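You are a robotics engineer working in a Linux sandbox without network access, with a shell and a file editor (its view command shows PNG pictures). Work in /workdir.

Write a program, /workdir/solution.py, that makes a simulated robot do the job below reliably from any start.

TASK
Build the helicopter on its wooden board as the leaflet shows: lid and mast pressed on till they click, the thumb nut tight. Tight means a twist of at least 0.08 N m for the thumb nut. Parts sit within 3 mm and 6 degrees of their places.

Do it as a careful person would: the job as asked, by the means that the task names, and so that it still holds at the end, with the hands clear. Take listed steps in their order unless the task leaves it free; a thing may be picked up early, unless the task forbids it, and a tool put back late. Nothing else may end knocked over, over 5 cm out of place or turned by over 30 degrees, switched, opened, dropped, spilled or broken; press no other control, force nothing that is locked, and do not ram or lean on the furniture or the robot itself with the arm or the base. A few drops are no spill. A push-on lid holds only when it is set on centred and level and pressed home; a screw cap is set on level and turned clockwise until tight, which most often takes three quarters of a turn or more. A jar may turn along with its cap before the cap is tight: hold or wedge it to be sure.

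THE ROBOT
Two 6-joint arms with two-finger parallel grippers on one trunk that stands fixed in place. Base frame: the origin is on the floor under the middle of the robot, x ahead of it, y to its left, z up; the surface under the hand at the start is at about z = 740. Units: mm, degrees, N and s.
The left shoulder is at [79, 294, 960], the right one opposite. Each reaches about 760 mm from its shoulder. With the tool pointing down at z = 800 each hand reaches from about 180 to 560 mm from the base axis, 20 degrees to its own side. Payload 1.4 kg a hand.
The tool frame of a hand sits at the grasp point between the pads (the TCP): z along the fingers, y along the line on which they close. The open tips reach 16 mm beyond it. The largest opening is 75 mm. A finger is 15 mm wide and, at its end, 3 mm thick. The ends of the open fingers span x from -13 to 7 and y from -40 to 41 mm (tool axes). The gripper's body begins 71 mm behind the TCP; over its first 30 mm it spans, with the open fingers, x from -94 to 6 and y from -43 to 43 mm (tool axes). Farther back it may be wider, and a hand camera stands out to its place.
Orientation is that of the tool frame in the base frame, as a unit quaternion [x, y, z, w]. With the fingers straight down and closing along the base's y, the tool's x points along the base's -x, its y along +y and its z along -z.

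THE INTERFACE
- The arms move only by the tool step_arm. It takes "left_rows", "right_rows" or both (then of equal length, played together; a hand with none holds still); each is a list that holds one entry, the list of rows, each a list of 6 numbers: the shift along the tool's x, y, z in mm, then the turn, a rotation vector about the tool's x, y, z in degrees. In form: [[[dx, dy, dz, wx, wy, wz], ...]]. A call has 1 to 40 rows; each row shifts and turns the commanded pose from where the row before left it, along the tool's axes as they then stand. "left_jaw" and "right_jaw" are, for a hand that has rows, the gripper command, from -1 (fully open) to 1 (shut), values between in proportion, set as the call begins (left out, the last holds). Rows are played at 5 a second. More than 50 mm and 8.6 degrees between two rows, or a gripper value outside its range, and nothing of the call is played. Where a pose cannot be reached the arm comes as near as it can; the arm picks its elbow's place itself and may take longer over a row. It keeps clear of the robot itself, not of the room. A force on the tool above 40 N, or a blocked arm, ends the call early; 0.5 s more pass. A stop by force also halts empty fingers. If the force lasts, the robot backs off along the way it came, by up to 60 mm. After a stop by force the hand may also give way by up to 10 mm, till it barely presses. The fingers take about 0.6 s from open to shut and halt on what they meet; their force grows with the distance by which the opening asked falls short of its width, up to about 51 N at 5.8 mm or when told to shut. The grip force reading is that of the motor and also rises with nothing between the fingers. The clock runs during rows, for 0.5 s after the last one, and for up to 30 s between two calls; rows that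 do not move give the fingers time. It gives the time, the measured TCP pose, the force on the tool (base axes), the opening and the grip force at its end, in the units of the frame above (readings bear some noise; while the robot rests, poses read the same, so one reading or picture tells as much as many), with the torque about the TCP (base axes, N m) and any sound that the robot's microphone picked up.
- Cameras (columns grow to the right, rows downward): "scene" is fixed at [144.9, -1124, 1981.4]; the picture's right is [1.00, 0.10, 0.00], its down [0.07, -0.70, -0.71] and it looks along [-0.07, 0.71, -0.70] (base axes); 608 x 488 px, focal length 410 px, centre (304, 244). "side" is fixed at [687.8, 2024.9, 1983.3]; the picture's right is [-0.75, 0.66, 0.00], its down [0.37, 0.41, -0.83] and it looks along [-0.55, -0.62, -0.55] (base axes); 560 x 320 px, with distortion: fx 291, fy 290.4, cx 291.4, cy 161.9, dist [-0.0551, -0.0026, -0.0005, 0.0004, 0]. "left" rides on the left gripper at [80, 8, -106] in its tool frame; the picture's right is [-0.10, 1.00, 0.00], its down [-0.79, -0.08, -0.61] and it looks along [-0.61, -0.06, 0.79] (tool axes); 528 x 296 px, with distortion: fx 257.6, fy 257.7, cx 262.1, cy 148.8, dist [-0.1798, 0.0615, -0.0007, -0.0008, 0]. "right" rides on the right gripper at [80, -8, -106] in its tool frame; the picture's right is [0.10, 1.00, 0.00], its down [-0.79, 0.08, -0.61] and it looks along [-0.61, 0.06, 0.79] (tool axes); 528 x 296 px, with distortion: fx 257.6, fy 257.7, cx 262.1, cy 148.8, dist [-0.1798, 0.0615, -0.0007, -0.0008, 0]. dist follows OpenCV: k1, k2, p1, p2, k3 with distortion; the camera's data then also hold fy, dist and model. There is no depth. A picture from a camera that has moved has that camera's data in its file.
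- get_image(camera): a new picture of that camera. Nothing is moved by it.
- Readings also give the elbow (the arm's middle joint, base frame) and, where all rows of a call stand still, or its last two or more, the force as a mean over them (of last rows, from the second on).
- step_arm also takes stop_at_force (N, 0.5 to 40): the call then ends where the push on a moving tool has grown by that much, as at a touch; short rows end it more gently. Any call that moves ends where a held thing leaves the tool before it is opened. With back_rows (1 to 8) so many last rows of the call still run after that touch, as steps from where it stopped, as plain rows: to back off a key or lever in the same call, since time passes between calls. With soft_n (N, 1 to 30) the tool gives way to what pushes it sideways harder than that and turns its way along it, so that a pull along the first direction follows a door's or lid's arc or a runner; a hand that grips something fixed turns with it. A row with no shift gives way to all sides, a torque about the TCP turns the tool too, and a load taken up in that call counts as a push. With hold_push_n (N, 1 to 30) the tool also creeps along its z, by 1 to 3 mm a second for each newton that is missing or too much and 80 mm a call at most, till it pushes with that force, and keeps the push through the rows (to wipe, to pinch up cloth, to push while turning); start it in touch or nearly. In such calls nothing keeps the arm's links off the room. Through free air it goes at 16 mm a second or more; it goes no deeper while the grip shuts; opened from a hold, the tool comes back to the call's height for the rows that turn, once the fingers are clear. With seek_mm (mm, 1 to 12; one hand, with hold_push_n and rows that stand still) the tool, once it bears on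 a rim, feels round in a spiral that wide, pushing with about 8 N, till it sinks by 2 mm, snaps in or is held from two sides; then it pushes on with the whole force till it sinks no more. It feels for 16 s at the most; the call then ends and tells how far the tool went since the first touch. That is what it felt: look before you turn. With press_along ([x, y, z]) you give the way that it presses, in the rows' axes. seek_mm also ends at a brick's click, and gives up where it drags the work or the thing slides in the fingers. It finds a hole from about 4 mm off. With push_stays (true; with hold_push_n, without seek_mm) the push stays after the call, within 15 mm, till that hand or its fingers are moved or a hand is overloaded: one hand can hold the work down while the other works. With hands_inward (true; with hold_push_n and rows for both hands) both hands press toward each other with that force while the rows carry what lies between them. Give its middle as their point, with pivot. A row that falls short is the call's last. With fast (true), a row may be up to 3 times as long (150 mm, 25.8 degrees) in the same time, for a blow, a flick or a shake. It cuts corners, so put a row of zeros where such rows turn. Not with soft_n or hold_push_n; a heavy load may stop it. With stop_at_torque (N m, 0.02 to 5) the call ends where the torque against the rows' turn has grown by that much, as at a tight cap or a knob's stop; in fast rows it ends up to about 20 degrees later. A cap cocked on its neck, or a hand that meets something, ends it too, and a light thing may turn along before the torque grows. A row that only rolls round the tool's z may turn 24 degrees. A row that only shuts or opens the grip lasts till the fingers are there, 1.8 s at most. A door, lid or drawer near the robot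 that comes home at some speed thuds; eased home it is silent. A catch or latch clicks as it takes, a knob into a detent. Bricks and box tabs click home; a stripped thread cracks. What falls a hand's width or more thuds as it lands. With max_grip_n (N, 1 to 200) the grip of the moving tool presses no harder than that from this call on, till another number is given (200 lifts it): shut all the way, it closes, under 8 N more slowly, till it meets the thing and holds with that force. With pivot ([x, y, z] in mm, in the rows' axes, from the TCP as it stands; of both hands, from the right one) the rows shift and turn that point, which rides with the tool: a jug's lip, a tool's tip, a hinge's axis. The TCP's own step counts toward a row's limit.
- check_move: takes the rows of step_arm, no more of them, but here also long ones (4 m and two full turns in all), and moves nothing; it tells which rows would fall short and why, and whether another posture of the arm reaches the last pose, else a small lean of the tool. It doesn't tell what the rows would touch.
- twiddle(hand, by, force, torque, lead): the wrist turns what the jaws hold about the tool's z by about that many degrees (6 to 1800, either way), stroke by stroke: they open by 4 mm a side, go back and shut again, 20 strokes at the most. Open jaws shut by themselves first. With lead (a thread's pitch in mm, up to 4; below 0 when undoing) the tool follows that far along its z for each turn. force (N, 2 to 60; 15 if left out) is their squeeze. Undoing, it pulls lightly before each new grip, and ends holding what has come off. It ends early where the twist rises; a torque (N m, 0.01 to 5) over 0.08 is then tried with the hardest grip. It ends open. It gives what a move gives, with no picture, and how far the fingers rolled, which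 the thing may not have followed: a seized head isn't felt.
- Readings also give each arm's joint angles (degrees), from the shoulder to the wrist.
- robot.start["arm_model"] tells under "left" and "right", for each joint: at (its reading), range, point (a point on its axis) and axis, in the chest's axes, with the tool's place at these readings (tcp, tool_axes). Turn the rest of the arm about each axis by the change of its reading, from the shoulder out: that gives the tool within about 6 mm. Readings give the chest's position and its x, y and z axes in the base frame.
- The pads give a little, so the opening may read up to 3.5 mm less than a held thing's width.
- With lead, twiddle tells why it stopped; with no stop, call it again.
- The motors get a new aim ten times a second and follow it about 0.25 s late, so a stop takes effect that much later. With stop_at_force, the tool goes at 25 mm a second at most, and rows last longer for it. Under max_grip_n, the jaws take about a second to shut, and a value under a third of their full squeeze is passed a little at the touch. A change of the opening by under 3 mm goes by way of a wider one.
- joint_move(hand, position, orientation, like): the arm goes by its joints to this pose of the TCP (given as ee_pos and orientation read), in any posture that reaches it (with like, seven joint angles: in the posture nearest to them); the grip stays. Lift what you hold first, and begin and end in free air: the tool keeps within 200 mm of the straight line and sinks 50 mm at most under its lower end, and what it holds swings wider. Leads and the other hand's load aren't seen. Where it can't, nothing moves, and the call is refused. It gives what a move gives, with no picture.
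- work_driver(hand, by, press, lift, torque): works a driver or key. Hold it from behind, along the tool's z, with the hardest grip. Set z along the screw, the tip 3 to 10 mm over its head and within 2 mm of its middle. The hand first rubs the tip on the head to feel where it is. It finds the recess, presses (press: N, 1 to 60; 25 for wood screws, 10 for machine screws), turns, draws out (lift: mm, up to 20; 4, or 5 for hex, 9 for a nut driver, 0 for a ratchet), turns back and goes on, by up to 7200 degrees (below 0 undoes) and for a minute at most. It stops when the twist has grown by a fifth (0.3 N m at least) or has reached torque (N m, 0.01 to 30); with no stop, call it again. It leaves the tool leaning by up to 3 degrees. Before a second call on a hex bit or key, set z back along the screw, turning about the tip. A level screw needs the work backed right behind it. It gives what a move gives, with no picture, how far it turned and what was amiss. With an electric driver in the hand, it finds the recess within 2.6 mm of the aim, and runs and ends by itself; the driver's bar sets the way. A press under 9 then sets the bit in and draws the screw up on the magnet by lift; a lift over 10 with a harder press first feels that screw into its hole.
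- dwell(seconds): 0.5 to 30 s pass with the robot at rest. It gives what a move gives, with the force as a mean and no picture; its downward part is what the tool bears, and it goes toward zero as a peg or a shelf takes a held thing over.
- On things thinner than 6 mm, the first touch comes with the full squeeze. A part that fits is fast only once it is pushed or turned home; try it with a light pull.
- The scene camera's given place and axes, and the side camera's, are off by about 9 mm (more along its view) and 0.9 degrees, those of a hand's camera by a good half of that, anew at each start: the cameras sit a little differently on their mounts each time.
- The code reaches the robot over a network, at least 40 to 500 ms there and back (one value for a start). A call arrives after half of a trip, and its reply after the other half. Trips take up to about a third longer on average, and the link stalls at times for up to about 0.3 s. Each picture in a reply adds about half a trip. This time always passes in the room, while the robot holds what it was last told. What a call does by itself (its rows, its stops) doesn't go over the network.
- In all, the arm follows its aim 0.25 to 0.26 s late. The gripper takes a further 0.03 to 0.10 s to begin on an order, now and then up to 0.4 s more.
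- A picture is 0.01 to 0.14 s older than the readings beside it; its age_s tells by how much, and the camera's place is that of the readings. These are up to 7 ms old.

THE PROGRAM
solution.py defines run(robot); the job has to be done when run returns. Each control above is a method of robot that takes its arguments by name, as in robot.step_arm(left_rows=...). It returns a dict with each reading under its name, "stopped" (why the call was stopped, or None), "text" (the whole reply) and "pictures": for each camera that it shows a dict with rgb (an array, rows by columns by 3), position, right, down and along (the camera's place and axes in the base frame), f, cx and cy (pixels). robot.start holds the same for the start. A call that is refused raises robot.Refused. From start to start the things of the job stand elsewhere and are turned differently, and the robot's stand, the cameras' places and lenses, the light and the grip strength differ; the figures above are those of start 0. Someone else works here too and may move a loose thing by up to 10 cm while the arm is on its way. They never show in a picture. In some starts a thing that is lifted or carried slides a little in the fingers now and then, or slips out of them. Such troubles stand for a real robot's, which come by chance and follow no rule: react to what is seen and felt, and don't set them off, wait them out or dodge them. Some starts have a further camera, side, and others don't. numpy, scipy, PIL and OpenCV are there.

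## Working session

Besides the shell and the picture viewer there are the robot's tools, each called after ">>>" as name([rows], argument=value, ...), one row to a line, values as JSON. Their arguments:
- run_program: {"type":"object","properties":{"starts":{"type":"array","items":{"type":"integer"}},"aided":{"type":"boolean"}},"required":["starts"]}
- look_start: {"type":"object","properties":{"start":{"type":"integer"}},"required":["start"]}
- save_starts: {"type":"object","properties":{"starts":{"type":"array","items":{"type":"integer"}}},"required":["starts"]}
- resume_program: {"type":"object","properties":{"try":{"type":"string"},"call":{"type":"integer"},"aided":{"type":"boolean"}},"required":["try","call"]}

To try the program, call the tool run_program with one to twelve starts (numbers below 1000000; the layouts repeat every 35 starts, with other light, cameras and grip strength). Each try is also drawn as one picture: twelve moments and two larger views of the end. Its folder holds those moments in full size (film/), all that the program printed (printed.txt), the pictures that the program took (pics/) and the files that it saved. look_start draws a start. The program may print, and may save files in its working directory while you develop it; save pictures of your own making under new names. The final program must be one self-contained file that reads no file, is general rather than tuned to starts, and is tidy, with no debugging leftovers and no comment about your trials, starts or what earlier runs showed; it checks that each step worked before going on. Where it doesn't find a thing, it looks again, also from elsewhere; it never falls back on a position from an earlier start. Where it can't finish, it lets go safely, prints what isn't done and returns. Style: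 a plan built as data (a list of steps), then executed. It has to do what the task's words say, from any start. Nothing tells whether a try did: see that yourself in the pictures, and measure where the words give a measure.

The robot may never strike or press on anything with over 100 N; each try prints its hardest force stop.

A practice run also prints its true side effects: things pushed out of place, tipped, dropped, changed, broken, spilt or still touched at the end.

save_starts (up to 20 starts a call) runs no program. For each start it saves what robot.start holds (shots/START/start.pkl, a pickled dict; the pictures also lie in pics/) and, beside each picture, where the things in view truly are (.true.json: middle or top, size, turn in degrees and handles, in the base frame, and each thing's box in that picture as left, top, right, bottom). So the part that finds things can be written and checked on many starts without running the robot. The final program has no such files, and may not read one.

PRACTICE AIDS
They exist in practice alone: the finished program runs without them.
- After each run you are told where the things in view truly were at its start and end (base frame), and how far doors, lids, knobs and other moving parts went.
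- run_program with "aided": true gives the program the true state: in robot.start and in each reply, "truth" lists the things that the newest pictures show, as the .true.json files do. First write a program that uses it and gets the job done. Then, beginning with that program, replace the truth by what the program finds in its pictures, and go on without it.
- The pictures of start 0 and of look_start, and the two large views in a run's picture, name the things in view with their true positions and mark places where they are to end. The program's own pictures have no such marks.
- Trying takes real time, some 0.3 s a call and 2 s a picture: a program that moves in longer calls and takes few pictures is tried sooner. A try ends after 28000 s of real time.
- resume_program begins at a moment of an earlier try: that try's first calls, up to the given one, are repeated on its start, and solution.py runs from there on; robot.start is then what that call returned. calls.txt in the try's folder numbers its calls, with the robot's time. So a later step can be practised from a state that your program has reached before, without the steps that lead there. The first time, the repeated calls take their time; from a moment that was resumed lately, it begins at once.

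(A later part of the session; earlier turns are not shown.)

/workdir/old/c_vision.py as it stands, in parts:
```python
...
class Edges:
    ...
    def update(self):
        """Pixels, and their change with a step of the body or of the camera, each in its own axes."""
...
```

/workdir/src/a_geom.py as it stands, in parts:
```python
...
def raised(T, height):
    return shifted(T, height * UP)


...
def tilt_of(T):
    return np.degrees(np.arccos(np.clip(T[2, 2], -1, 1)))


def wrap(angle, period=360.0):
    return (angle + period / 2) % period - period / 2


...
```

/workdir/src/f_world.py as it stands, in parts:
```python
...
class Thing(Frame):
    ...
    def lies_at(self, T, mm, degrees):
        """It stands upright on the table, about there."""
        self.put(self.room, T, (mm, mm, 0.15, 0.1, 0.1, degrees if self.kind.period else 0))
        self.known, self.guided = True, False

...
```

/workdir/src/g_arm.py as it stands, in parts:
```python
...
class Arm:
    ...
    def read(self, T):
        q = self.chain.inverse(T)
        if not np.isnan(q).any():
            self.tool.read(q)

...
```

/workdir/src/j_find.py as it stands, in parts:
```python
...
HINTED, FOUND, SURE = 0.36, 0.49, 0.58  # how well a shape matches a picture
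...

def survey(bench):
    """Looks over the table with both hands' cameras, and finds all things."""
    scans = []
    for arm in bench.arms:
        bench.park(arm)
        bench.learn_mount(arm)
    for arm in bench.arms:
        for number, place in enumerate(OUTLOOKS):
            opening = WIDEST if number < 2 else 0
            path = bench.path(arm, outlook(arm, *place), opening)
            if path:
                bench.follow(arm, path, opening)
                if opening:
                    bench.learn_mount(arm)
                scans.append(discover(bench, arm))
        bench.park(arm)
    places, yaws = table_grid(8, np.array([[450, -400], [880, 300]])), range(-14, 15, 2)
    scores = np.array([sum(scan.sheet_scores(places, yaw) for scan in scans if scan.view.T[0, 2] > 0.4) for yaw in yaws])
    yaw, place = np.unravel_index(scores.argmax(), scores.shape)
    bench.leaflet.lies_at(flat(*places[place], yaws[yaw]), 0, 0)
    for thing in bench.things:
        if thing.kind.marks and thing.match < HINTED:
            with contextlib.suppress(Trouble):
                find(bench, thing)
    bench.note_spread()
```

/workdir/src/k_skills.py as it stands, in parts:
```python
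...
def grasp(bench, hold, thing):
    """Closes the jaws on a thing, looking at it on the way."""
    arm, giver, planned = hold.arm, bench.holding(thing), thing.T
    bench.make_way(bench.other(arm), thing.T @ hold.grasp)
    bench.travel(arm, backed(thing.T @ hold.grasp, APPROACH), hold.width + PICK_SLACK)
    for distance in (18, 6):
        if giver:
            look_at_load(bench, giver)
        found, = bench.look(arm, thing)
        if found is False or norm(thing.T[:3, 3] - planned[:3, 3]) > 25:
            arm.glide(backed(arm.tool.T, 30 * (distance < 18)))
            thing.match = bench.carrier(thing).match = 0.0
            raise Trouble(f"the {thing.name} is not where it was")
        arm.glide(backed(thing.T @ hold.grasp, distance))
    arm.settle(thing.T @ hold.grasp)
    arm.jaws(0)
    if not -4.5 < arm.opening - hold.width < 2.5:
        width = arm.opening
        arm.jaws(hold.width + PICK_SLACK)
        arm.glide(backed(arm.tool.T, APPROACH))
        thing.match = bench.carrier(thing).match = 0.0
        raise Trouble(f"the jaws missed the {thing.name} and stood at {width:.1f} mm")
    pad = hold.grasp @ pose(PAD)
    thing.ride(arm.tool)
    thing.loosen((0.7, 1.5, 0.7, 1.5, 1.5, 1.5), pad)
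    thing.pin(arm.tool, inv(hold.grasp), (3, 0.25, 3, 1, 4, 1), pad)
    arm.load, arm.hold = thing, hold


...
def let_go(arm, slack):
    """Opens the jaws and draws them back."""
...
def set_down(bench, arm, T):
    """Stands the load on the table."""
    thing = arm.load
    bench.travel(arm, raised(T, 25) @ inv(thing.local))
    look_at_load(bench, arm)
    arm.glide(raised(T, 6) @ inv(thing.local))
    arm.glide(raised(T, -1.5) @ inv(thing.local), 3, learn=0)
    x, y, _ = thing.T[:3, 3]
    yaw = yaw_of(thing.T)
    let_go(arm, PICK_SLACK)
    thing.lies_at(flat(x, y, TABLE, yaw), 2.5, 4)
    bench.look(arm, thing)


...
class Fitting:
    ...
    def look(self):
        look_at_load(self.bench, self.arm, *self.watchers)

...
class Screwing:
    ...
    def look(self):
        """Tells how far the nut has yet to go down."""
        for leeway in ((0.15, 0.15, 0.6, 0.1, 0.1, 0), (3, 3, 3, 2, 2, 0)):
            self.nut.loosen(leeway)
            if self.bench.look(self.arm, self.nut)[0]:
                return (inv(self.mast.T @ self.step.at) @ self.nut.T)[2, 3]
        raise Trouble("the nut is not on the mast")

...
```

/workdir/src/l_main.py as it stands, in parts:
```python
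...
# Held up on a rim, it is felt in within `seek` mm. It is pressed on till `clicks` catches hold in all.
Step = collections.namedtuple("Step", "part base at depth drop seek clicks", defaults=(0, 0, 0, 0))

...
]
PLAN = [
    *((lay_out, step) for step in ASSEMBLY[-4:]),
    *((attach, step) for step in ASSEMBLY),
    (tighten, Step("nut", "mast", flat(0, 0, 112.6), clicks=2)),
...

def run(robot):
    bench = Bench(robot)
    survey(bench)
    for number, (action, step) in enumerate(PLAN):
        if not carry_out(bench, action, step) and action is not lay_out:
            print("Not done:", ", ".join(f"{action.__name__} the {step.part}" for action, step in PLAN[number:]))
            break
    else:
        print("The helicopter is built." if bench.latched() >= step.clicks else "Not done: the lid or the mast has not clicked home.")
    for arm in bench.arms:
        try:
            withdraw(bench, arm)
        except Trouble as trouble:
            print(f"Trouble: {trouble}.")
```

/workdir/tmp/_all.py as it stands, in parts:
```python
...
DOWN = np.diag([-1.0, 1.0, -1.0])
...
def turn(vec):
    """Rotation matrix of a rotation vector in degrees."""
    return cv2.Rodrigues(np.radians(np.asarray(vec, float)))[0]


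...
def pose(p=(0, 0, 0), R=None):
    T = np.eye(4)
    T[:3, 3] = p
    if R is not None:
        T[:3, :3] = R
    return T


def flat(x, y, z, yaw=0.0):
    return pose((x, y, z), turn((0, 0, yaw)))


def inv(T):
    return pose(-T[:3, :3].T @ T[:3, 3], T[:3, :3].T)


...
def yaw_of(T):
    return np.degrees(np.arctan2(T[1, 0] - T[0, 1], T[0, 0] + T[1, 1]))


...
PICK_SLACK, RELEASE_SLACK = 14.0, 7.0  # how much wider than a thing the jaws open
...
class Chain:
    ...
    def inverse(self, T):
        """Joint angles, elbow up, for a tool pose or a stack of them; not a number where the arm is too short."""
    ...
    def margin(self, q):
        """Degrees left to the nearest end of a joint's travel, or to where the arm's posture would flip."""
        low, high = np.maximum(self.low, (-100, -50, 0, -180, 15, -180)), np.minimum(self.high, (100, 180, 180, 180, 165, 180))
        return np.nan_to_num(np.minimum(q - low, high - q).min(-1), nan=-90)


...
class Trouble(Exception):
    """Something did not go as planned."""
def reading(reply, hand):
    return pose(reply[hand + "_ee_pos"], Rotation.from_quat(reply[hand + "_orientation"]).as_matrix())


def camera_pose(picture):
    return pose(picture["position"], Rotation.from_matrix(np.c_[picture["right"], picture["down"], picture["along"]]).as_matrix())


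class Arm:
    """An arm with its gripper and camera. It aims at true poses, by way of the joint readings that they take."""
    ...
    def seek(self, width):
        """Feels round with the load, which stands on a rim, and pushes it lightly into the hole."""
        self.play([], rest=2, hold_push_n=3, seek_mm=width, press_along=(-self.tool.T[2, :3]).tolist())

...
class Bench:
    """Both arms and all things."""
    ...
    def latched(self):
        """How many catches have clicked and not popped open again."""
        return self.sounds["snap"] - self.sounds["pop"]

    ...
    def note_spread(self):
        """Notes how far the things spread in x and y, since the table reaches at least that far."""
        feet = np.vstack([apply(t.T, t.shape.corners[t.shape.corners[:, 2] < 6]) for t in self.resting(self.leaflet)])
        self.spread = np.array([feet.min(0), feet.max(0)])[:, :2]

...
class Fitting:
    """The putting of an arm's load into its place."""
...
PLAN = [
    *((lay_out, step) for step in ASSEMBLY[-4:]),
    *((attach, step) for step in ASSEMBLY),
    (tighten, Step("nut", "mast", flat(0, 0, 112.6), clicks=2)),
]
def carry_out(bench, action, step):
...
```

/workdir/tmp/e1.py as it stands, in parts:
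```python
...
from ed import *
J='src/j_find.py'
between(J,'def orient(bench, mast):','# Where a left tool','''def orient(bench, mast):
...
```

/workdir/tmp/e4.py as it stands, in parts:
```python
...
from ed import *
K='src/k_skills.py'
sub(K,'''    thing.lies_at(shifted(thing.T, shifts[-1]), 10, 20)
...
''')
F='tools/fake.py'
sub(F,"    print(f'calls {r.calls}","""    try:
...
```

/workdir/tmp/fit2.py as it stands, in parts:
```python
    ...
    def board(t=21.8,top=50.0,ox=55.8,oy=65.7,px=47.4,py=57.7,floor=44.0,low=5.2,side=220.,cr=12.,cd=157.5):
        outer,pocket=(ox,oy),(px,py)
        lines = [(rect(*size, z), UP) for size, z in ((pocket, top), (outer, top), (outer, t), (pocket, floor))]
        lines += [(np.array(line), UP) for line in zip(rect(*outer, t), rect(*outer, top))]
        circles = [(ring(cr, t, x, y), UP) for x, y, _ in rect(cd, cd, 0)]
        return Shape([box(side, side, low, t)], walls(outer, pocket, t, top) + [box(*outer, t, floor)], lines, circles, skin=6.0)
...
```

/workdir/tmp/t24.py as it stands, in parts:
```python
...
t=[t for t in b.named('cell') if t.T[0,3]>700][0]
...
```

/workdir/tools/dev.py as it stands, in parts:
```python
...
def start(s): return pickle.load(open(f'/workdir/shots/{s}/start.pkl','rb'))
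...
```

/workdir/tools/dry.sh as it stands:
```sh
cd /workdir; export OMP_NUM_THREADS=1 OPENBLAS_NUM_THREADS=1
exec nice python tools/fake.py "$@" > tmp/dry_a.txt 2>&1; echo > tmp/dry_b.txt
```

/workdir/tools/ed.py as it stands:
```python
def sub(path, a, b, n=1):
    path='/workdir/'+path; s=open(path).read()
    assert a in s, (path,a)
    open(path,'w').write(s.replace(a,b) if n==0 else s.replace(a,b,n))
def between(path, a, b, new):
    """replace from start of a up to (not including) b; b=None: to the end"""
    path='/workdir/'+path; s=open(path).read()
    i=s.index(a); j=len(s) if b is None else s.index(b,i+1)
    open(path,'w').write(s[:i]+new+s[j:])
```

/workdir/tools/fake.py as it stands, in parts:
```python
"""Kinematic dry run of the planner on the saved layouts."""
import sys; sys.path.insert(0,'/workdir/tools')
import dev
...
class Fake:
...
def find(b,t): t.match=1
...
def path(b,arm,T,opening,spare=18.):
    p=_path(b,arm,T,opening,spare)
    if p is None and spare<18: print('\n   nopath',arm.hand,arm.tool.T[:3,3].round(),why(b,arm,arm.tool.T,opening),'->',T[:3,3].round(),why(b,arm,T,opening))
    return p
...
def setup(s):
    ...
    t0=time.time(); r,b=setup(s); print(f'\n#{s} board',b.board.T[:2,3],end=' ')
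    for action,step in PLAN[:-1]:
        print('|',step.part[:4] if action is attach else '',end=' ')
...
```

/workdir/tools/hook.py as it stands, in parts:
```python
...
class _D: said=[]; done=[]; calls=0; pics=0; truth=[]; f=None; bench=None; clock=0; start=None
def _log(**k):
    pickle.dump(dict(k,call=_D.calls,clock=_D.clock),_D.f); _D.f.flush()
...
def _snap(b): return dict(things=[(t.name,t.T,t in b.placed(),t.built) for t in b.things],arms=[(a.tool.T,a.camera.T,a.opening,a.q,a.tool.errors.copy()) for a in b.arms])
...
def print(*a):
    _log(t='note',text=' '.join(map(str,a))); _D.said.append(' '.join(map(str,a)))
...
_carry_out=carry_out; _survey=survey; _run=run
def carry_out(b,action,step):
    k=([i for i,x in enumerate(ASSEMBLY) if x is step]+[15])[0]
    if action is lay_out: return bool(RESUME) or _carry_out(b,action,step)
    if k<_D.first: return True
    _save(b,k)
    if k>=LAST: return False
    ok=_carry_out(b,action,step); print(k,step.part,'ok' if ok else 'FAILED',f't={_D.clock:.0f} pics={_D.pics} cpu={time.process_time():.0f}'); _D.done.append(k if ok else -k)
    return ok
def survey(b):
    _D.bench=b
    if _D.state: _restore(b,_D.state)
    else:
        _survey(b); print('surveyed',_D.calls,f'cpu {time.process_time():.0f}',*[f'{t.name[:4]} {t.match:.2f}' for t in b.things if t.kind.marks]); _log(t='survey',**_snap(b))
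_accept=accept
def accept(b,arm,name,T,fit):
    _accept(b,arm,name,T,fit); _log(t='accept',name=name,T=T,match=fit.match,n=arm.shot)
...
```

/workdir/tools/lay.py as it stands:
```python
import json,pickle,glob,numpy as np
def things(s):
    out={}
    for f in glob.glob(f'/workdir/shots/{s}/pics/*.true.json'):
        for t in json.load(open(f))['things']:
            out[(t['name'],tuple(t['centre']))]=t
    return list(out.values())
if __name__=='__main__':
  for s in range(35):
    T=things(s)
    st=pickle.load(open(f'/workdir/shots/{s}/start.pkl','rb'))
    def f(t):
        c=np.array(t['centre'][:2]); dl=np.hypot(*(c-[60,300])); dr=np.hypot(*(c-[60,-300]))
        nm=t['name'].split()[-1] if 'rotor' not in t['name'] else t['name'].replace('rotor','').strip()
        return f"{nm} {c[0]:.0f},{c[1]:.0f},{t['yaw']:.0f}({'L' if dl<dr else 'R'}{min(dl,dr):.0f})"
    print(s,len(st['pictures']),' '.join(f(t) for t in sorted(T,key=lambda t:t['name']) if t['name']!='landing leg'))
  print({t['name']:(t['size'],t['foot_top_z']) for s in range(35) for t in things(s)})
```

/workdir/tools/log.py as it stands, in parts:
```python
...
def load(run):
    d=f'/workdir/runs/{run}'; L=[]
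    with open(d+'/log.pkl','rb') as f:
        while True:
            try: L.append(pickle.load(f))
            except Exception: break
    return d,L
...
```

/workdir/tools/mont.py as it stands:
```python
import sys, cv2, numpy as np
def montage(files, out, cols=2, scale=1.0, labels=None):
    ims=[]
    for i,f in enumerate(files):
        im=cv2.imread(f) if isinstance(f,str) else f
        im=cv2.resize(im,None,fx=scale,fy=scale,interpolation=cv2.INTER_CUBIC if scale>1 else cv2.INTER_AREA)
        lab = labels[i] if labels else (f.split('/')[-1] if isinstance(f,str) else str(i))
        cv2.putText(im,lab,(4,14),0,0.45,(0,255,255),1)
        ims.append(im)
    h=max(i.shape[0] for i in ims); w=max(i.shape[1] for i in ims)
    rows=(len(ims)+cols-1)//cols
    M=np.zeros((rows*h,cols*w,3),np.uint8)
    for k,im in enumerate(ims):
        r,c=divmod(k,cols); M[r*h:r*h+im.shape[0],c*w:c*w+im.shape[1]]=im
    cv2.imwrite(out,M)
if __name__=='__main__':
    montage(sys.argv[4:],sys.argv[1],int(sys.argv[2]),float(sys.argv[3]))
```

```bash
cd /workdir; export OMP_NUM_THREADS=1 OPENBLAS_NUM_THREADS=1; cat > tmp/e5.py <<'EOF'
import sys; sys.path.insert(0,'/workdir/tools')
from ed import *
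K='src/k_skills.py'
between(K,'''    x, y, _ = thing.T[:3, 3]
    yaw''','''    bench.look(arm, thing)


def withdraw''','''    lain = pose((*thing.T[:2, 3], T[2, 3]), turn((0, 0, yaw_of(thing.T @ inv(T)))) @ T[:3, :3])
    let_go(arm, PICK_SLACK)
    thing.lies_at(lain, 2.5, 4)
''')
sub(K,'"""Stands the load on the table."""','"""Puts the load on the table."""')
sub('src/f_world.py','"""It stands upright on the table, about there."""','"""It rests on the table, about there."""')
EOF
python tmp/e5.py; cat > tmp/th.py <<'EOF'
import sys; sys.path.insert(0,'/workdir/tools')
from fake import *
r,b=setup(0); a=b.arms[0]; print(a.chain.low,a.chain.high)
for p,lean in (((270,440,1010),0),((270,440,1010),10),((270,440,990),8),((290,450,1000),10),((270,440,1010),15)):
    T=pose(p,turn((0,0,35))@turn((0,-lean,0))@DOWN); q=a.chain.inverse(T); print(p,lean,q,a.chain.margin(q))
EOF
python tmp/th.py; grep -n "home" src/*.py | cut -c1-170
```

```text
[-148.  -88.   14.  -88.    2. -118.] [173. 118. 175.  88. 178. 118.]
(270, 440, 1010) 0 [-33.89   5.59  91.9   82.51  90.     1.08] 5.486561293385563
(270, 440, 1010) 10 [-33.77  -3.54 100.29  73.26  90.21   1.18] 14.744960634404066
(270, 440, 990) 8 [-33.8   -2.06 103.49  70.57  90.17   1.16] 17.428710123060227
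(290, 450, 1000) 10 [-33.22   1.05  98.09  70.87  90.31   1.73] 17.130171102665372
(270, 440, 1010) 15 [-33.7   -8.15 104.59  68.57  90.33   1.23] 19.429883958075436
src/f_world.py:156:        self.guided = False  # whether it is in its guide, but not yet home
src/g_arm.py:32:        self.home = pose((270, 440 * self.outward, 1010), turn((0, 0, 35 * self.outward)) @ DOWN)
src/h_bench.py:117:        stops = [arm.tool.readings_for(arm.home)] + [np.r_[q[0], -15, 85, 75, 90, q[5]] for q in ends]
src/h_bench.py:147:        if path is None and not self.other(arm).load and T is not arm.home:
src/h_bench.py:169:        if norm(gap(arm.tool.T, arm.home)) > 30:
src/h_bench.py:170:            self.travel(arm, arm.home)
src/k_skills.py:365:    def turn_home(self):
src/k_skills.py:383:            self.turn_home()
src/l_main.py:49:        print("The helicopter is built." if bench.latched() >= step.clicks else "Not done: the lid or the mast has not clicked home.")
```

```bash
cd /workdir; export OMP_NUM_THREADS=1 OPENBLAS_NUM_THREADS=1; python - <<'EOF'
import sys; sys.path.insert(0,'/workdir/tools')
from ed import *
sub('src/g_arm.py','pose((270, 440 * self.outward, 1010), turn((0, 0, 35 * self.outward)) @ DOWN)','pose((285, 450 * self.outward, 1005), turn((0, 0, 35 * self.outward)) @ turn((0, -12, 0)) @ DOWN)')
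EOF
cat tools/build.py; python tools/build.py dev; python -m pyflakes solution.py 2>&1 | head; python -c "import ast;ast.parse(open('/workdir/solution.py').read())"; rm -rf old/src_020; cp -r src old/src_020; cat tmp/marks.py | head -5; ls tools tmp/*.py | tr '\n' ' '
```

```text
"""build.py            -> clean solution.py
   build.py dev [LAST=n] [RESUME=path] [TRUTH=1] [extra.py]"""
import sys,glob
src=''.join(open(f).read() for f in sorted(glob.glob('/workdir/src/*.py'))).rstrip()+'\n'
if sys.argv[1:]:
    o=dict(LAST='99',RESUME='',TRUTH='0',CAP='1700'); o.update(a.split('=') for a in sys.argv[2:] if '=' in a)
    src+=f"\n\nLAST={o['LAST']}; RESUME={o['RESUME']!r}; TRUTH={o['TRUTH']}; CAP={o['CAP']}\n"+open('/workdir/tools/hook.py').read()
    for f in sys.argv[2:]:
        if f.endswith('.py'): src+='\n\n'+open(f).read()
open('/workdir/solution.py','w').write(src)
compile(src,'solution.py','exec'); print(len(src.splitlines()),'lines')
2358 lines
python3.13: No module named pyflakes
import sys; sys.path.insert(0,'/workdir/tools')
from log import *
NAMES={'fuselage':'fuselage','flight cell':'cell','red rotor':'red rotor','blue rotor':'blue rotor','mast spacer':'spacer','solar panel':'panel','fuselage lid':'lid','rotor mast':'mast','thumb nut':'nut','leg holder':'holder','build board':'board'}
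def true(t):
    n=NAMES.get(t['name']); T=flat(*t['centre'][:2],TABLE,t['yaw'])
tmp/_all.py tmp/cam.py tmp/col.py tmp/cov.py tmp/cu.py tmp/dbg.py tmp/dbg2.py tmp/det.py tmp/drysum.py tmp/e1.py tmp/e2.py tmp/e3.py tmp/e4.py tmp/e5.py tmp/exp1.py tmp/exp2.py tmp/explore.py tmp/expshow.py tmp/fing.py tmp/fing2.py tmp/fit2.py tmp/holder.py tmp/jr.py tmp/jr2.py tmp/jr3.py tmp/k.py tmp/kc.py tmp/ko.py tmp/ko2.py tmp/ko3.py tmp/ko4.py tmp/leaf.py tmp/legfit.py tmp/legmiss.py tmp/legroll.py tmp/legs.py tmp/legtrue.py tmp/legtrue2.py tmp/map.py tmp/marks.py tmp/nutexp.py tmp/reach.py tmp/rep_holder.py tmp/shapes.py tmp/sweep.py tmp/t1.py tmp/t12.py tmp/t2.py tmp/t24.py tmp/th.py tmp/top.py tmp/tw.py tmp/v1.py tmp/x_seek.py  tools: base.py build.py dev.py dry.sh ed.py fake.py hook.py lay.py log.py mklay.py mont.py notes.py picks.py replay.py shapefit.py state.py sur.py trace.py yaws.py 
```

```bash
cd /workdir; export OMP_NUM_THREADS=1 OPENBLAS_NUM_THREADS=1; cat > tools/names.py <<'EOF'
"""undefined and unused names in the built source"""
import symtable,builtins,glob,ast,re,collections
src=''.join(open(f).read() for f in sorted(glob.glob('/workdir/src/*.py')))
top=symtable.symtable(src,'s','exec'); defined={s.get_name() for s in top.get_symbols() if s.is_assigned() or s.is_imported() or s.is_namespace()}
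def walk(t):
    for s in t.get_symbols():
        if s.is_global() and s.is_referenced() and s.get_name() not in defined and not hasattr(builtins,s.get_name()): print('undefined',s.get_name(),'in',t.get_name())
        if t.get_type()=='function' and s.is_local() and not s.is_referenced() and not s.get_name().startswith(('_','.')) and s.get_name()!='self' and not any(s.get_name() in [x.get_name() for x in c.get_symbols()] for c in t.get_children()): print('unused local',s.get_name(),'in',t.get_name())
    for c in t.get_children(): walk(c)
walk(top)
words=collections.Counter(re.findall(r'\w+',src))
for n in ast.walk(ast.parse(src)):
    if isinstance(n,(ast.FunctionDef,ast.ClassDef)) and words[n.name]<2 and n.name!='run': print('unused def',n.name)
for n in defined:
    if words[n]<2: print('unused global',n)
attrs=collections.Counter(n.attr for n in ast.walk(ast.parse(src)) if isinstance(n,ast.Attribute) and isinstance(n.ctx,ast.Load))
for n in ast.walk(ast.parse(src)):
    if isinstance(n,ast.Attribute) and isinstance(n.ctx,ast.Store) and not attrs[n.attr]: print('unused attr',n.attr)
print('long lines',sum(len(l)>150 for l in src.splitlines()))
EOF
python tools/names.py; cat > tmp/tc.py <<'EOF'
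import sys; sys.path.insert(0,'/workdir/tools')
import dev
realfind=dev.find; reallook=dev.Bench.look
from fake import *
import fake
def get_image(s,camera):
    s.pics+=1; p=dict(s.start['pictures'][camera]); M=inv(reading(s.start,camera))@camera_pose(p); C=s.T[camera]@M
    p.update(position=C[:3,3],right=C[:3,0],down=C[:3,1],along=C[:3,2]); p['rgb']=np.full_like(p['rgb'],200)
    return {'pictures':{camera:p}}
Fake.get_image=get_image
r,b=setup(0)
# forced faults
state={'n':0}
_seated=dev.Fitting.seated
def seated(s,leeway):
    out=_seated(s,leeway); t=s.thing
    if t.name=='red rotor' and t.fittings==1: t.local=t.local@flat(0,0,0,15); return False
    if t.name=='spacer' and t.fittings==1: t.local=t.local@flat(0,0,20,0); return False
    if t.name=='lid' and t.fittings==1: t.local=t.local@flat(0,0,3,0); return False
    if t.name=='leg' and t.fittings==1 and not state['n']: state['n']=1; t.local=t.local@flat(0,0,5,0); return False
    if t.name=='panel': dev.find=realfind; return None
    return out
dev.Fitting.seated=seated
_lower=dev.Fitting.lower
def lower(s):
    h=_lower(s); return s.step.depth if s.step.seek else h
dev.Fitting.lower=lower
for action,step in PLAN[4:-1]:
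    t0=time.time(); print('|',step.part,end=' '); print(carry_out(b,action,step),r.pics,round(time.time()-t0),end=' '); dev.find=fake.find
EOF
timeout 550 python tmp/tc.py 2>&1 | cut -c1-400
```

```text
unused local w in rect
unused local d in rect
unused local z in rect
unused local x in rect
unused local y in rect
unused local facing in __init__
unused local smooth in __init__
unused local disc in edge_map
unused local z in jaws
unused local z0 in walls
unused local z1 in walls
unused local a in walls
unused local b in walls
unused local c in walls
unused local d in walls
unused local side in lid_shape
unused local radius in lid_shape
unused local peg in lid_shape
unused local pitch in rotor_shape
unused local z in rotor_shape
unused local point in sites
unused local width in sites
unused local cost in sites
unused local across in sites
unused local ys in dots
unused local z in dots
unused local T in twins
unused local leg in rack
unused local start in glide
unused local sway in wiggle
unused local sways in wiggle
unused local torques in bear_down
unused local robot in __init__
unused local name in named
unused local but in resting
unused local thing in screens
unused local arm in study
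unused local found in study
unused local inward in path
unused local y0 in table_places
unused local y1 in table_places
unused local turns in air_places
unused local step in next_move
unused local goal in next_move
unused local giver in next_move
unused local afresh in next_move
unused local places in next_move
unused local onward in next_move
unused local hole in drag_holds
unused local corners in drag_holds
unused local costs in drag_for
unused local veer in drag
unused local hue in __init__
unused local inset in sheet_scores
unused local screens in orient
unused local bench in look_at_load
unused local fixtures in longest_stroke
unused local sink in swing
unused local heading in stroke
unused def tilt_of
unused global tilt_of
long lines 1
| fuselage L0.2t16 The fuselage was held up 9.5 mm above its place.
The fuselage was held up 9.5 mm above its place.
The fuselage was held up 9.5 mm above its place.
The fuselage was held up 9.5 mm above its place.
The fuselage was held up 9.5 mm above its place.
Trouble: the fuselage does not go in.
The fuselage was held up 9.5 mm above its place.
The fuselage was held up 9.5 mm above its place.
The fuselage was held up 9.5 mm above its place.
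The fuselage was held up 9.5 mm above its place.
The fuselage was held up 9.5 mm above its place.
Trouble: the fuselage does not go in.
The fuselage was held up 9.5 mm above its place.
The fuselage was held up 9.5 mm above its place.
The fuselage was held up 9.5 mm above its place.
The fuselage was held up 9.5 mm above its place.
The fuselage was held up 9.5 mm above its place.
Trouble: the fuselage does not go in.
L4.1t16>relay R0.1t12 The fuselage was held up 9.5 mm above its place.
The fuselage was held up 9.5 mm above its place.
The fuselage was held up 9.5 mm above its place.
The fuselage was held up 9.5 mm above its place.
The fuselage was held up 9.5 mm above its place.
Trouble: the fuselage does not go in.
The fuselage was held up 9.5 mm above its place.
The fuselage was held up 9.5 mm above its place.
The fuselage was held up 9.5 mm above its place.
The fuselage was held up 9.5 mm above its place.
The fuselage was held up 9.5 mm above its place.
Trouble: the fuselage does not go in.
False 118 7 | cell L0.3t24 
   nopath left [414. 366. 815.] ([], 'margin 56') -> [460.  -9. 928.] (['jaws-ojaws -1', 'jaws-ohous -1', 'jaws-owrist -1', 'hous-ohous -1', 'hous-ofore -1', 'hous-owrist -1', 'fore-ofore -1', 'fore-owrist -1', 'wrist-ofore -1', 'wrist-owrist -1', 'load-ojaws -1', 'load-ohous -1'], 'margin 25')
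Trouble: the left arm finds no free way.

   nopath left [414. 366. 815.] ([], 'margin 56') -> [460.  -9. 928.] (['jaws-ojaws -1', 'jaws-ohous -1', 'jaws-owrist -1', 'hous-ohous -1', 'hous-ofore -1', 'hous-owrist -1', 'fore-ofore -1', 'fore-owrist -1', 'wrist-ofore -1', 'wrist-owrist -1', 'load-ojaws -1', 'load-ohous -1'], 'margin 25')
Trouble: the left arm finds no free way.

   nopath left [414. 366. 815.] ([], 'margin 56') -> [460.  -9. 928.] (['jaws-ojaws -1', 'jaws-ohous -1', 'jaws-owrist -1', 'hous-ohous -1', 'hous-ofore -1', 'hous-owrist -1', 'fore-ofore -1', 'fore-owrist -1', 'wrist-ofore -1', 'wrist-owrist -1', 'load-ojaws -1', 'load-ohous -1'], 'margin 25')
Trouble: the left arm finds no free way.
L4.2t24>relay R0.2t20 Trouble: the right arm cannot reach.
Trouble: the right arm cannot reach.
False 130 3 | cell Trouble: the right arm cannot reach.
Trouble: the right arm cannot reach.
R6.6t24>relay DRAG cell [ 429. -314.] Trouble: the cell is out of reach.
DRAG cell [ 429. -314.] Trouble: the cell is out of reach.
DRAG cell [ 429. -314.] Trouble: the cell is out of reach.
False 135 10 | lid R2.6t40 R5.9t47>relay L1.1t0 L6.5t0>relay R2.2t32 
   nopath right [ 285. -450. 1005.] (['jaws-fuselage3 7'], 'margin 18') -> [377. 193. 798.] ([], 'margin 40')
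Trouble: the right arm finds no free way.
R4.5t48 
   nopath right [ 285. -450. 1005.] (['jaws-fuselage3 7'], 'margin 18') -> [368. 185. 788.] ([], 'margin 39')
Trouble: the right arm finds no free way.
R7.2t32 
   nopath right [ 285. -450. 1005.] (['jaws-fuselage3 7'], 'margin 18') -> [377. 193. 798.] ([], 'margin 40')
Trouble: the right arm finds no free way.
R9.4t48 
   nopath right [ 285. -450. 1005.] (['jaws-fuselage3 7'], 'margin 18') -> [368. 185. 788.] ([], 'margin 39')
Trouble: the right arm finds no free way.
R12.2t32 
   nopath right [ 285. -450. 1005.] (['jaws-fuselage3 7'], 'margin 18') -> [377. 193. 798.] ([], 'margin 40')
Trouble: the right arm finds no free way.
False 145 17 | leg R9.9t57@27>relay 
   nopath left [259.  61. 950.] ([], 'margin 32') -> [418. 210. 815.] ([], 'margin 54')
Trouble: the left arm finds no free way.

   nopath left [259.  61. 950.] ([], 'margin 32') -> [418. 210. 815.] ([], 'margin 54')
Trouble: the left arm finds no free way.

   nopath left [259.  61. 950.] ([], 'margin 32') -> [418. 210. 815.] ([], 'margin 54')
Trouble: the left arm finds no free way.

   nopath left [259.  61. 950.] ([], 'margin 32') -> [418. 210. 815.] ([], 'margin 54')
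Trouble: the left arm finds no free way.

   nopath left [259.  61. 950.] ([], 'margin 32') -> [418. 210. 815.] ([], 'margin 54')
Trouble: the left arm finds no free way.
False 154 3 | leg 
   nopath left [259.  61. 950.] ([], 'margin 32') -> [398. 193. 815.] ([], 'margin 37')
Trouble: the left arm finds no free way.

   nopath left [259.  61. 950.] ([], 'margin 32') -> [398. 193. 815.] ([], 'margin 37')
Trouble: the left arm finds no free way.

   nopath left [259.  61. 950.] ([], 'margin 32') -> [398. 193. 815.] ([], 'margin 37')
Trouble: the left arm finds no free way.

   nopath left [259.  61. 950.] ([], 'margin 32') -> [398. 193. 815.] ([], 'margin 37')
Trouble: the left arm finds no free way.

   nopath left [259.  61. 950.] ([], 'margin 32') -> [398. 193. 815.] ([], 'margin 37')
Trouble: the left arm finds no free way.
False 154 1 | leg 
   nopath left [259.  61. 950.] ([], 'margin 32') -> [401. 230. 815.] ([], 'margin 16')
Trouble: the left arm finds no free way.

   nopath left [259.  61. 950.] ([], 'margin 32') -> [401. 230. 815.] ([], 'margin 16')
Trouble: the left arm finds no free way.

   nopath left [259.  61. 950.] ([], 'margin 32') -> [401. 230. 815.] ([], 'margin 16')
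Trouble: the left arm finds no free way.

   nopath left [259.  61. 950.] ([], 'margin 32') -> [401. 230. 815.] ([], 'margin 16')
Trouble: the left arm finds no free way.

   nopath left [259.  61. 950.] ([], 'margin 32') -> [401. 230. 815.] ([], 'margin 16')
Trouble: the left arm finds no free way.
False 154 0 | leg L11.3t24@93>relay L1.5t8d3@92 
   nopath left [ 294.   47. 1021.] ([], 'margin 19') -> [378. 213. 816.] ([], 'margin 32')
Trouble: the left arm finds no free way.

   nopath left [ 294.   47. 1021.] ([], 'margin 19') -> [378. 213. 816.] ([], 'margin 32')
Trouble: the left arm finds no free way.

   nopath left [ 294.   47. 1021.] ([], 'margin 19') -> [378. 213. 816.] ([], 'margin 32')
Trouble: the left arm finds no free way.

   nopath left [ 294.   47. 1021.] ([], 'margin 19') -> [378. 213. 816.] ([], 'margin 32')
Trouble: the left arm finds no free way.

   nopath left [ 294.   47. 1021.] ([], 'margin 19') -> [378. 213. 816.] ([], 'margin 32')
Trouble: the left arm finds no free way.
False 164 2 | mast R0.6t36 True 172 2 | red rotor R6.3t8@10>relay[5s] DRAG red rotor [ 339. -174.] Trouble: the red rotor is out of reach.
DRAG red rotor [ 339. -174.] Trouble: the red rotor is out of reach.
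DRAG red rotor [ 339. -174.] Trouble: the red rotor is out of reach.
DRAG red rotor [ 339. -174.] Trouble: the red rotor is out of reach.
DRAG red rotor [ 339. -174.] Trouble: the red rotor is out of reach.
False 177 27 | spacer R2.2t40 Trouble: the spacer does not sit in its place.
L0.3t12d3 
   nopath left [ 294.   47. 1021.] ([], 'margin 19') -> [391. 204. 894.] (['load-mast5 -1'], 'margin 36')
Trouble: the left arm finds no free way.
L0.3t12d3 
   nopath left [ 294.   47. 1021.] ([], 'margin 19') -> [393. 221. 894.] (['load-mast5 -1'], 'margin 38')
Trouble: the left arm finds no free way.
L0.4t8d3 
   nopath left [ 294.   47. 1021.] ([], 'margin 19') -> [396. 204. 894.] (['load-mast5 -1'], 'margin 29')
Trouble: the left arm finds no free way.
L0.1t16 
   nopath left [ 294.   47. 1021.] ([], 'margin 19') -> [400. 226. 893.] (['load-mast5 -1'], 'margin 32')
Trouble: the left arm finds no free way.
False 186 4 | blue rotor R2.6t48@10 
   nopath right [ 514. -330.  782.] (['jaws-fuselage3 -1', 'load-fuselage3 -1'], 'margin 35') -> [392. 209. 925.] (['fore-ojaws -1', 'fore-ohous -1', 'fore-owrist 9', 'wrist-ojaws -1', 'wrist-ohous -1'], 'margin 32')
Trouble: the right arm finds no free way.

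   nopath right [ 514. -330.  782.] (['jaws-fuselage3 -1', 'load-fuselage3 -1'], 'margin 35') -> [392. 209. 925.] (['fore-ojaws -1', 'fore-ohous -1', 'fore-owrist 9', 'wrist-ojaws -1', 'wrist-ohous -1'], 'margin 32')
Trouble: the right arm finds no free way.

   nopath right [ 514. -330.  782.] (['jaws-fuselage3 -1', 'load-fuselage3 -1'], 'margin 35') -> [392. 209. 925.] (['fore-ojaws -1', 'fore-ohous -1', 'fore-owrist 9', 'wrist-ojaws -1', 'wrist-ohous -1'], 'margin 32')
Trouble: the right arm finds no free way.
R6.4t48@10>relay 
   nopath right [ 514. -330.  782.] (['jaws-fuselage3 -1', 'load-fuselage3 -1'], 'margin 35') -> [337. 309. 782.] (['upper-ohous -1', 'fore-ojaws -1', 'fore-ohous -1', 'wrist-ohous 7'], 'margin 26')
Trouble: the right arm finds no free way.

   nopath right [ 514. -330.  782.] (['jaws-fuselage3 -1', 'load-fuselage3 -1'], 'margin 35') -> [392. 209. 925.] (['fore-ojaws -1', 'fore-ohous -1', 'fore-owrist 9', 'wrist-ojaws -1', 'wrist-ohous -1'], 'margin 32')
Trouble: the right arm finds no free way.
False 189 2 | spacer L0.2t8 
   nopath left [ 294.   47. 1021.] ([], 'margin 19') -> [392. 214. 894.] (['load-mast5 -1'], 'margin 36')
Trouble: the left arm finds no free way.
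L0.2t0 
   nopath left [ 294.   47. 1021.] ([], 'margin 19') -> [399. 211. 895.] (['load-mast5 -1'], 'margin 27')
Trouble: the left arm finds no free way.
L0.3t0 
   nopath left [ 294.   47. 1021.] ([], 'margin 19') -> [399. 211. 895.] (['load-mast5 -1'], 'margin 28')
Trouble: the left arm finds no free way.
L0.3t4 
   nopath left [ 294.   47. 1021.] ([], 'margin 19') -> [396. 210. 895.] (['load-mast5 -1'], 'margin 30')
Trouble: the left arm finds no free way.
L0.6t32 
   nopath left [ 294.   47. 1021.] ([], 'margin 19') -> [387. 185. 887.] (['load-lid4 -1', 'load-mast5 5'], 'margin 26')
Trouble: the left arm finds no free way.
False 189 0 | panel R0.8t40 The panel does not show in its place, nor elsewhere.
True 208 9 | nut R12.5t40>relay[15s] 
   nopath right [ 377. -356.  783.] (['jaws-fuselage3 -1', 'jaws-blue rotor7 2', 'load-fuselage3 -1', 'load-blue rotor7 -1'], 'margin 38') -> [307. -63. 783.] (['fore-ojaws -1', 'fore-ohous -1', 'fore-oload 4', 'wrist-ohous 9'], 'margin 18')
Trouble: the right arm finds no free way.
R7.4t40>relay[10s] 
   nopath right [ 377. -356.  783.] (['jaws-fuselage3 -1', 'jaws-blue rotor7 2', 'load-fuselage3 -1', 'load-blue rotor7 -1'], 'margin 38') -> [307. -63. 783.] (['fore-ojaws -1', 'fore-ohous -1', 'fore-oload 4', 'wrist-ohous 9'], 'margin 18')
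Trouble: the right arm finds no free way.
R7.4t40>relay[10s] 
   nopath right [ 377. -356.  783.] (['jaws-fuselage3 -1', 'jaws-blue rotor7 2', 'load-fuselage3 -1', 'load-blue rotor7 -1'], 'margin 38') -> [307. -63. 783.] (['fore-ojaws -1', 'fore-ohous -1', 'fore-oload 4', 'wrist-ohous 9'], 'margin 18')
Trouble: the right arm finds no free way.
R7.4t40>relay[10s] 
   nopath right [ 377. -356.  783.] (['jaws-fuselage3 -1', 'jaws-blue rotor7 2', 'load-fuselage3 -1', 'load-blue rotor7 -1'], 'margin 38') -> [307. -63. 783.] (['fore-ojaws -1', 'fore-ohous -1', 'fore-oload 4', 'wrist-ohous 9'], 'margin 18')
Trouble: the right arm finds no free way.
R7.4t40>relay[10s] 
   nopath right [ 377. -356.  783.] (['jaws-fuselage3 -1', 'jaws-blue rotor7 2', 'load-fuselage3 -1', 'load-blue rotor7 -1'], 'margin 38') -> [307. -63. 783.] (['fore-ojaws -1', 'fore-ohous -1', 'fore-oload 4', 'wrist-ohous 9'], 'margin 18')
Trouble: the right arm finds no free way.
False 211 56 
```

```bash
cd /workdir; export OMP_NUM_THREADS=1 OPENBLAS_NUM_THREADS=1; cat > tmp/e6.py <<'EOF'
import sys; sys.path.insert(0,'/workdir/tools')
from ed import *
M='src/l_main.py'
sub(M,'PLAN = [\n','PLAN = [\n    (survey, Step("kit")),\n')
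sub(M,'defaults=(0, 0, 0, 0))','defaults=(None, None, 0, 0, 0, 0))')
between(M,'def run(robot):',None,'''def clear_hands(bench):
    for arm in bench.arms:
        try:
            withdraw(bench, arm)
        except Trouble as trouble:
            print(f"Trouble: {trouble}.")


def run(robot):
    bench = Bench(robot)
    for number, (action, step) in enumerate(PLAN):
        if not carry_out(bench, action, step):
            clear_hands(bench)
            if action is not lay_out:
                print("Not done:", ", ".join(f"{action.__name__} the {step.part}" for action, step in PLAN[number:]))
                return
    clear_hands(bench)
    print("The helicopter is built." if bench.latched() >= step.clicks else "Not done: the lid or the mast has not clicked home.")
''')
J='src/j_find.py'
sub(J,'def survey(bench):','def survey(bench, _step):')
sub(J,'    bench.note_spread()\n','    bench.note_spread()\n    return True\n')
sub(J,'''        if thing.kind.marks and thing.match < HINTED:
            with contextlib.suppress(Trouble):
                find(bench, thing)
''','''        if thing.kind.marks and thing.match < HINTED:
            with contextlib.suppress(Trouble):
                find(bench, thing)
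    if not bench.board.known:
        raise Trouble("the board is not found")
''')
A='src/a_geom.py'
between(A,'def tilt_of','def wrap','')
open('/workdir/tools/dev.py','a').write('\ndef tilt_of(T): return np.degrees(np.arccos(np.clip(T[2, 2], -1, 1)))\n')
H='tools/hook.py'
sub(H,"def _log(**k):","def tilt_of(T): return np.degrees(np.arccos(np.clip(T[2, 2], -1, 1)))\ndef _log(**k):")
sub(H,"    if action is lay_out: return","    if action is _survey: return _carry_out(b,survey,step)\n    if action is lay_out: return")
sub(H,"def survey(b):","def survey(b,step):")
sub(H,"_survey(b); print(","_survey(b,step); print(")
sub(H,"_log(t='survey',**_snap(b))\n","_log(t='survey',**_snap(b))\n    return True\n")
sub('tools/fake.py','PLAN[:-1]','PLAN[1:-1]')
sub('tools/names.py',"        if t.get_type()=='function' and","        if 0 and")
sub('tmp/tc.py','PLAN[4:-1]','PLAN[5:-1]')
sub('tmp/tc.py',"dev.Fitting.lower=lower\n","dev.Fitting.lower=lower\n_seek=dev.Arm.seek\ndef seek(a,w): a.robot.T[a.hand]=raised(a.robot.T[a.hand],-(a.load.name!='fuselage')*4-a.load.name.count('cell')*12-1.5); _seek(a,w)\ndev.Arm.seek=seek\n")
sub('tmp/tc.py',"h=_lower(s); return s.step.depth if s.step.seek else h","if not s.step.seek: return _lower(s)\n    return 4.5 if s.step.depth<10 else s.step.depth if s.step.depth>20 else 8.7")
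sub('tmp/tc.py',"print(carry_out(b,action,step),r.pics,round(time.time()-t0),end=' ')","ok=carry_out(b,action,step); print(ok,r.pics,round(time.time()-t0),end=' '); assert ok")
EOF
python tmp/e6.py; python tools/names.py; timeout 550 python tmp/tc.py 2>&1 | cut -c1-300 | head -20
```

```text
long lines 1
| fuselage L0.2t16 The fuselage was held up 4.5 mm above its place.
The fuselage was held up 4.5 mm above its place.
The fuselage was held up 4.5 mm above its place.
The fuselage was held up 4.5 mm above its place.
The fuselage was held up 4.5 mm above its place.
Trouble: the fuselage does not go in.
The fuselage was held up 4.5 mm above its place.
The fuselage was held up 4.5 mm above its place.
The fuselage was held up 4.5 mm above its place.
The fuselage was held up 4.5 mm above its place.
The fuselage was held up 4.5 mm above its place.
Trouble: the fuselage does not go in.
The fuselage was held up 4.5 mm above its place.
The fuselage was held up 4.5 mm above its place.
The fuselage was held up 4.5 mm above its place.
The fuselage was held up 4.5 mm above its place.
The fuselage was held up 4.5 mm above its place.
Trouble: the fuselage does not go in.
L4.1t16>relay R0.1t12 The fuselage was held up 4.5 mm above its place.
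The fuselage was held up 4.5 mm above its place.
```

```bash
cd /workdir; export OMP_NUM_THREADS=1 OPENBLAS_NUM_THREADS=1; sed -i "s/-(a.load.name!='fuselage')\*4-a.load.name.count('cell')\*12-1.5/-{'fuselage':6,'cell':41,'leg':10}[a.load.name]/" tmp/tc.py; timeout 550 python tmp/tc.py 2>&1 | cut -c1-400 | head -20
```

```text
| fuselage L0.2t16 The fuselage was held up 4.5 mm above its place.
The fuselage was held up 4.5 mm above its place.
The fuselage was held up 4.5 mm above its place.
The fuselage was held up 4.5 mm above its place.
The fuselage was held up 4.5 mm above its place.
Trouble: the fuselage does not go in.
The fuselage was held up 4.5 mm above its place.
The fuselage was held up 4.5 mm above its place.
The fuselage was held up 4.5 mm above its place.
The fuselage was held up 4.5 mm above its place.
The fuselage was held up 4.5 mm above its place.
Trouble: the fuselage does not go in.
The fuselage was held up 4.5 mm above its place.
The fuselage was held up 4.5 mm above its place.
The fuselage was held up 4.5 mm above its place.
The fuselage was held up 4.5 mm above its place.
The fuselage was held up 4.5 mm above its place.
Trouble: the fuselage does not go in.
L4.1t16>relay R0.1t12 The fuselage was held up 4.5 mm above its place.
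The fuselage was held up 4.5 mm above its place.
```

```bash
cd /workdir; export OMP_NUM_THREADS=1 OPENBLAS_NUM_THREADS=1; sed -i "s/return 4.5 if/return 4.6 if/" tmp/tc.py; timeout 550 python tmp/tc.py 2>&1 | cut -c1-400 | head -20
```

```text
| fuselage L0.2t16 True 13 1 | cell L1.5t20d12 True 26 1 | cell L1.6t24d12 True 39 1 | lid L1.6t16 Trouble: the lid does not sit in its place.
R0.8t20 True 60 2 | leg L9.8t54@47>relay True 81 3 | leg L9.6t76@82>relay True 100 2 | leg L2.0t20d6@92 True 114 1 | leg R13.9t77@82>relay R2.6t64d3@92 True 138 3 | mast R0.3t20 True 151 2 | red rotor R2.7t32d3@19 Trouble: the red rotor does not sit in its place.
L1.5t44d6@11 True 172 2 | spacer R2.9t44d6 Trouble: the spacer does not sit in its place.
L0.9t28d6 True 193 5 | blue rotor R2.2t32@10 True 206 2 | spacer R2.4t28d6[7s] Trouble: the spacer does not sit in its place.
L0.9t28d6 True 227 9 | panel R0.5t32 The panel does not show in its place, nor elsewhere.
True 262 10 | nut R1.8t28 True 275 5 
```

```bash
cd /workdir; export OMP_NUM_THREADS=1 OPENBLAS_NUM_THREADS=1; python tools/build.py dev; rm -rf old/src_020; cp -r src old/src_020; (setsid nohup bash tools/dry.sh $(seq 0 34) >/dev/null 2>&1 &)
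```

```text
2365 lines
```

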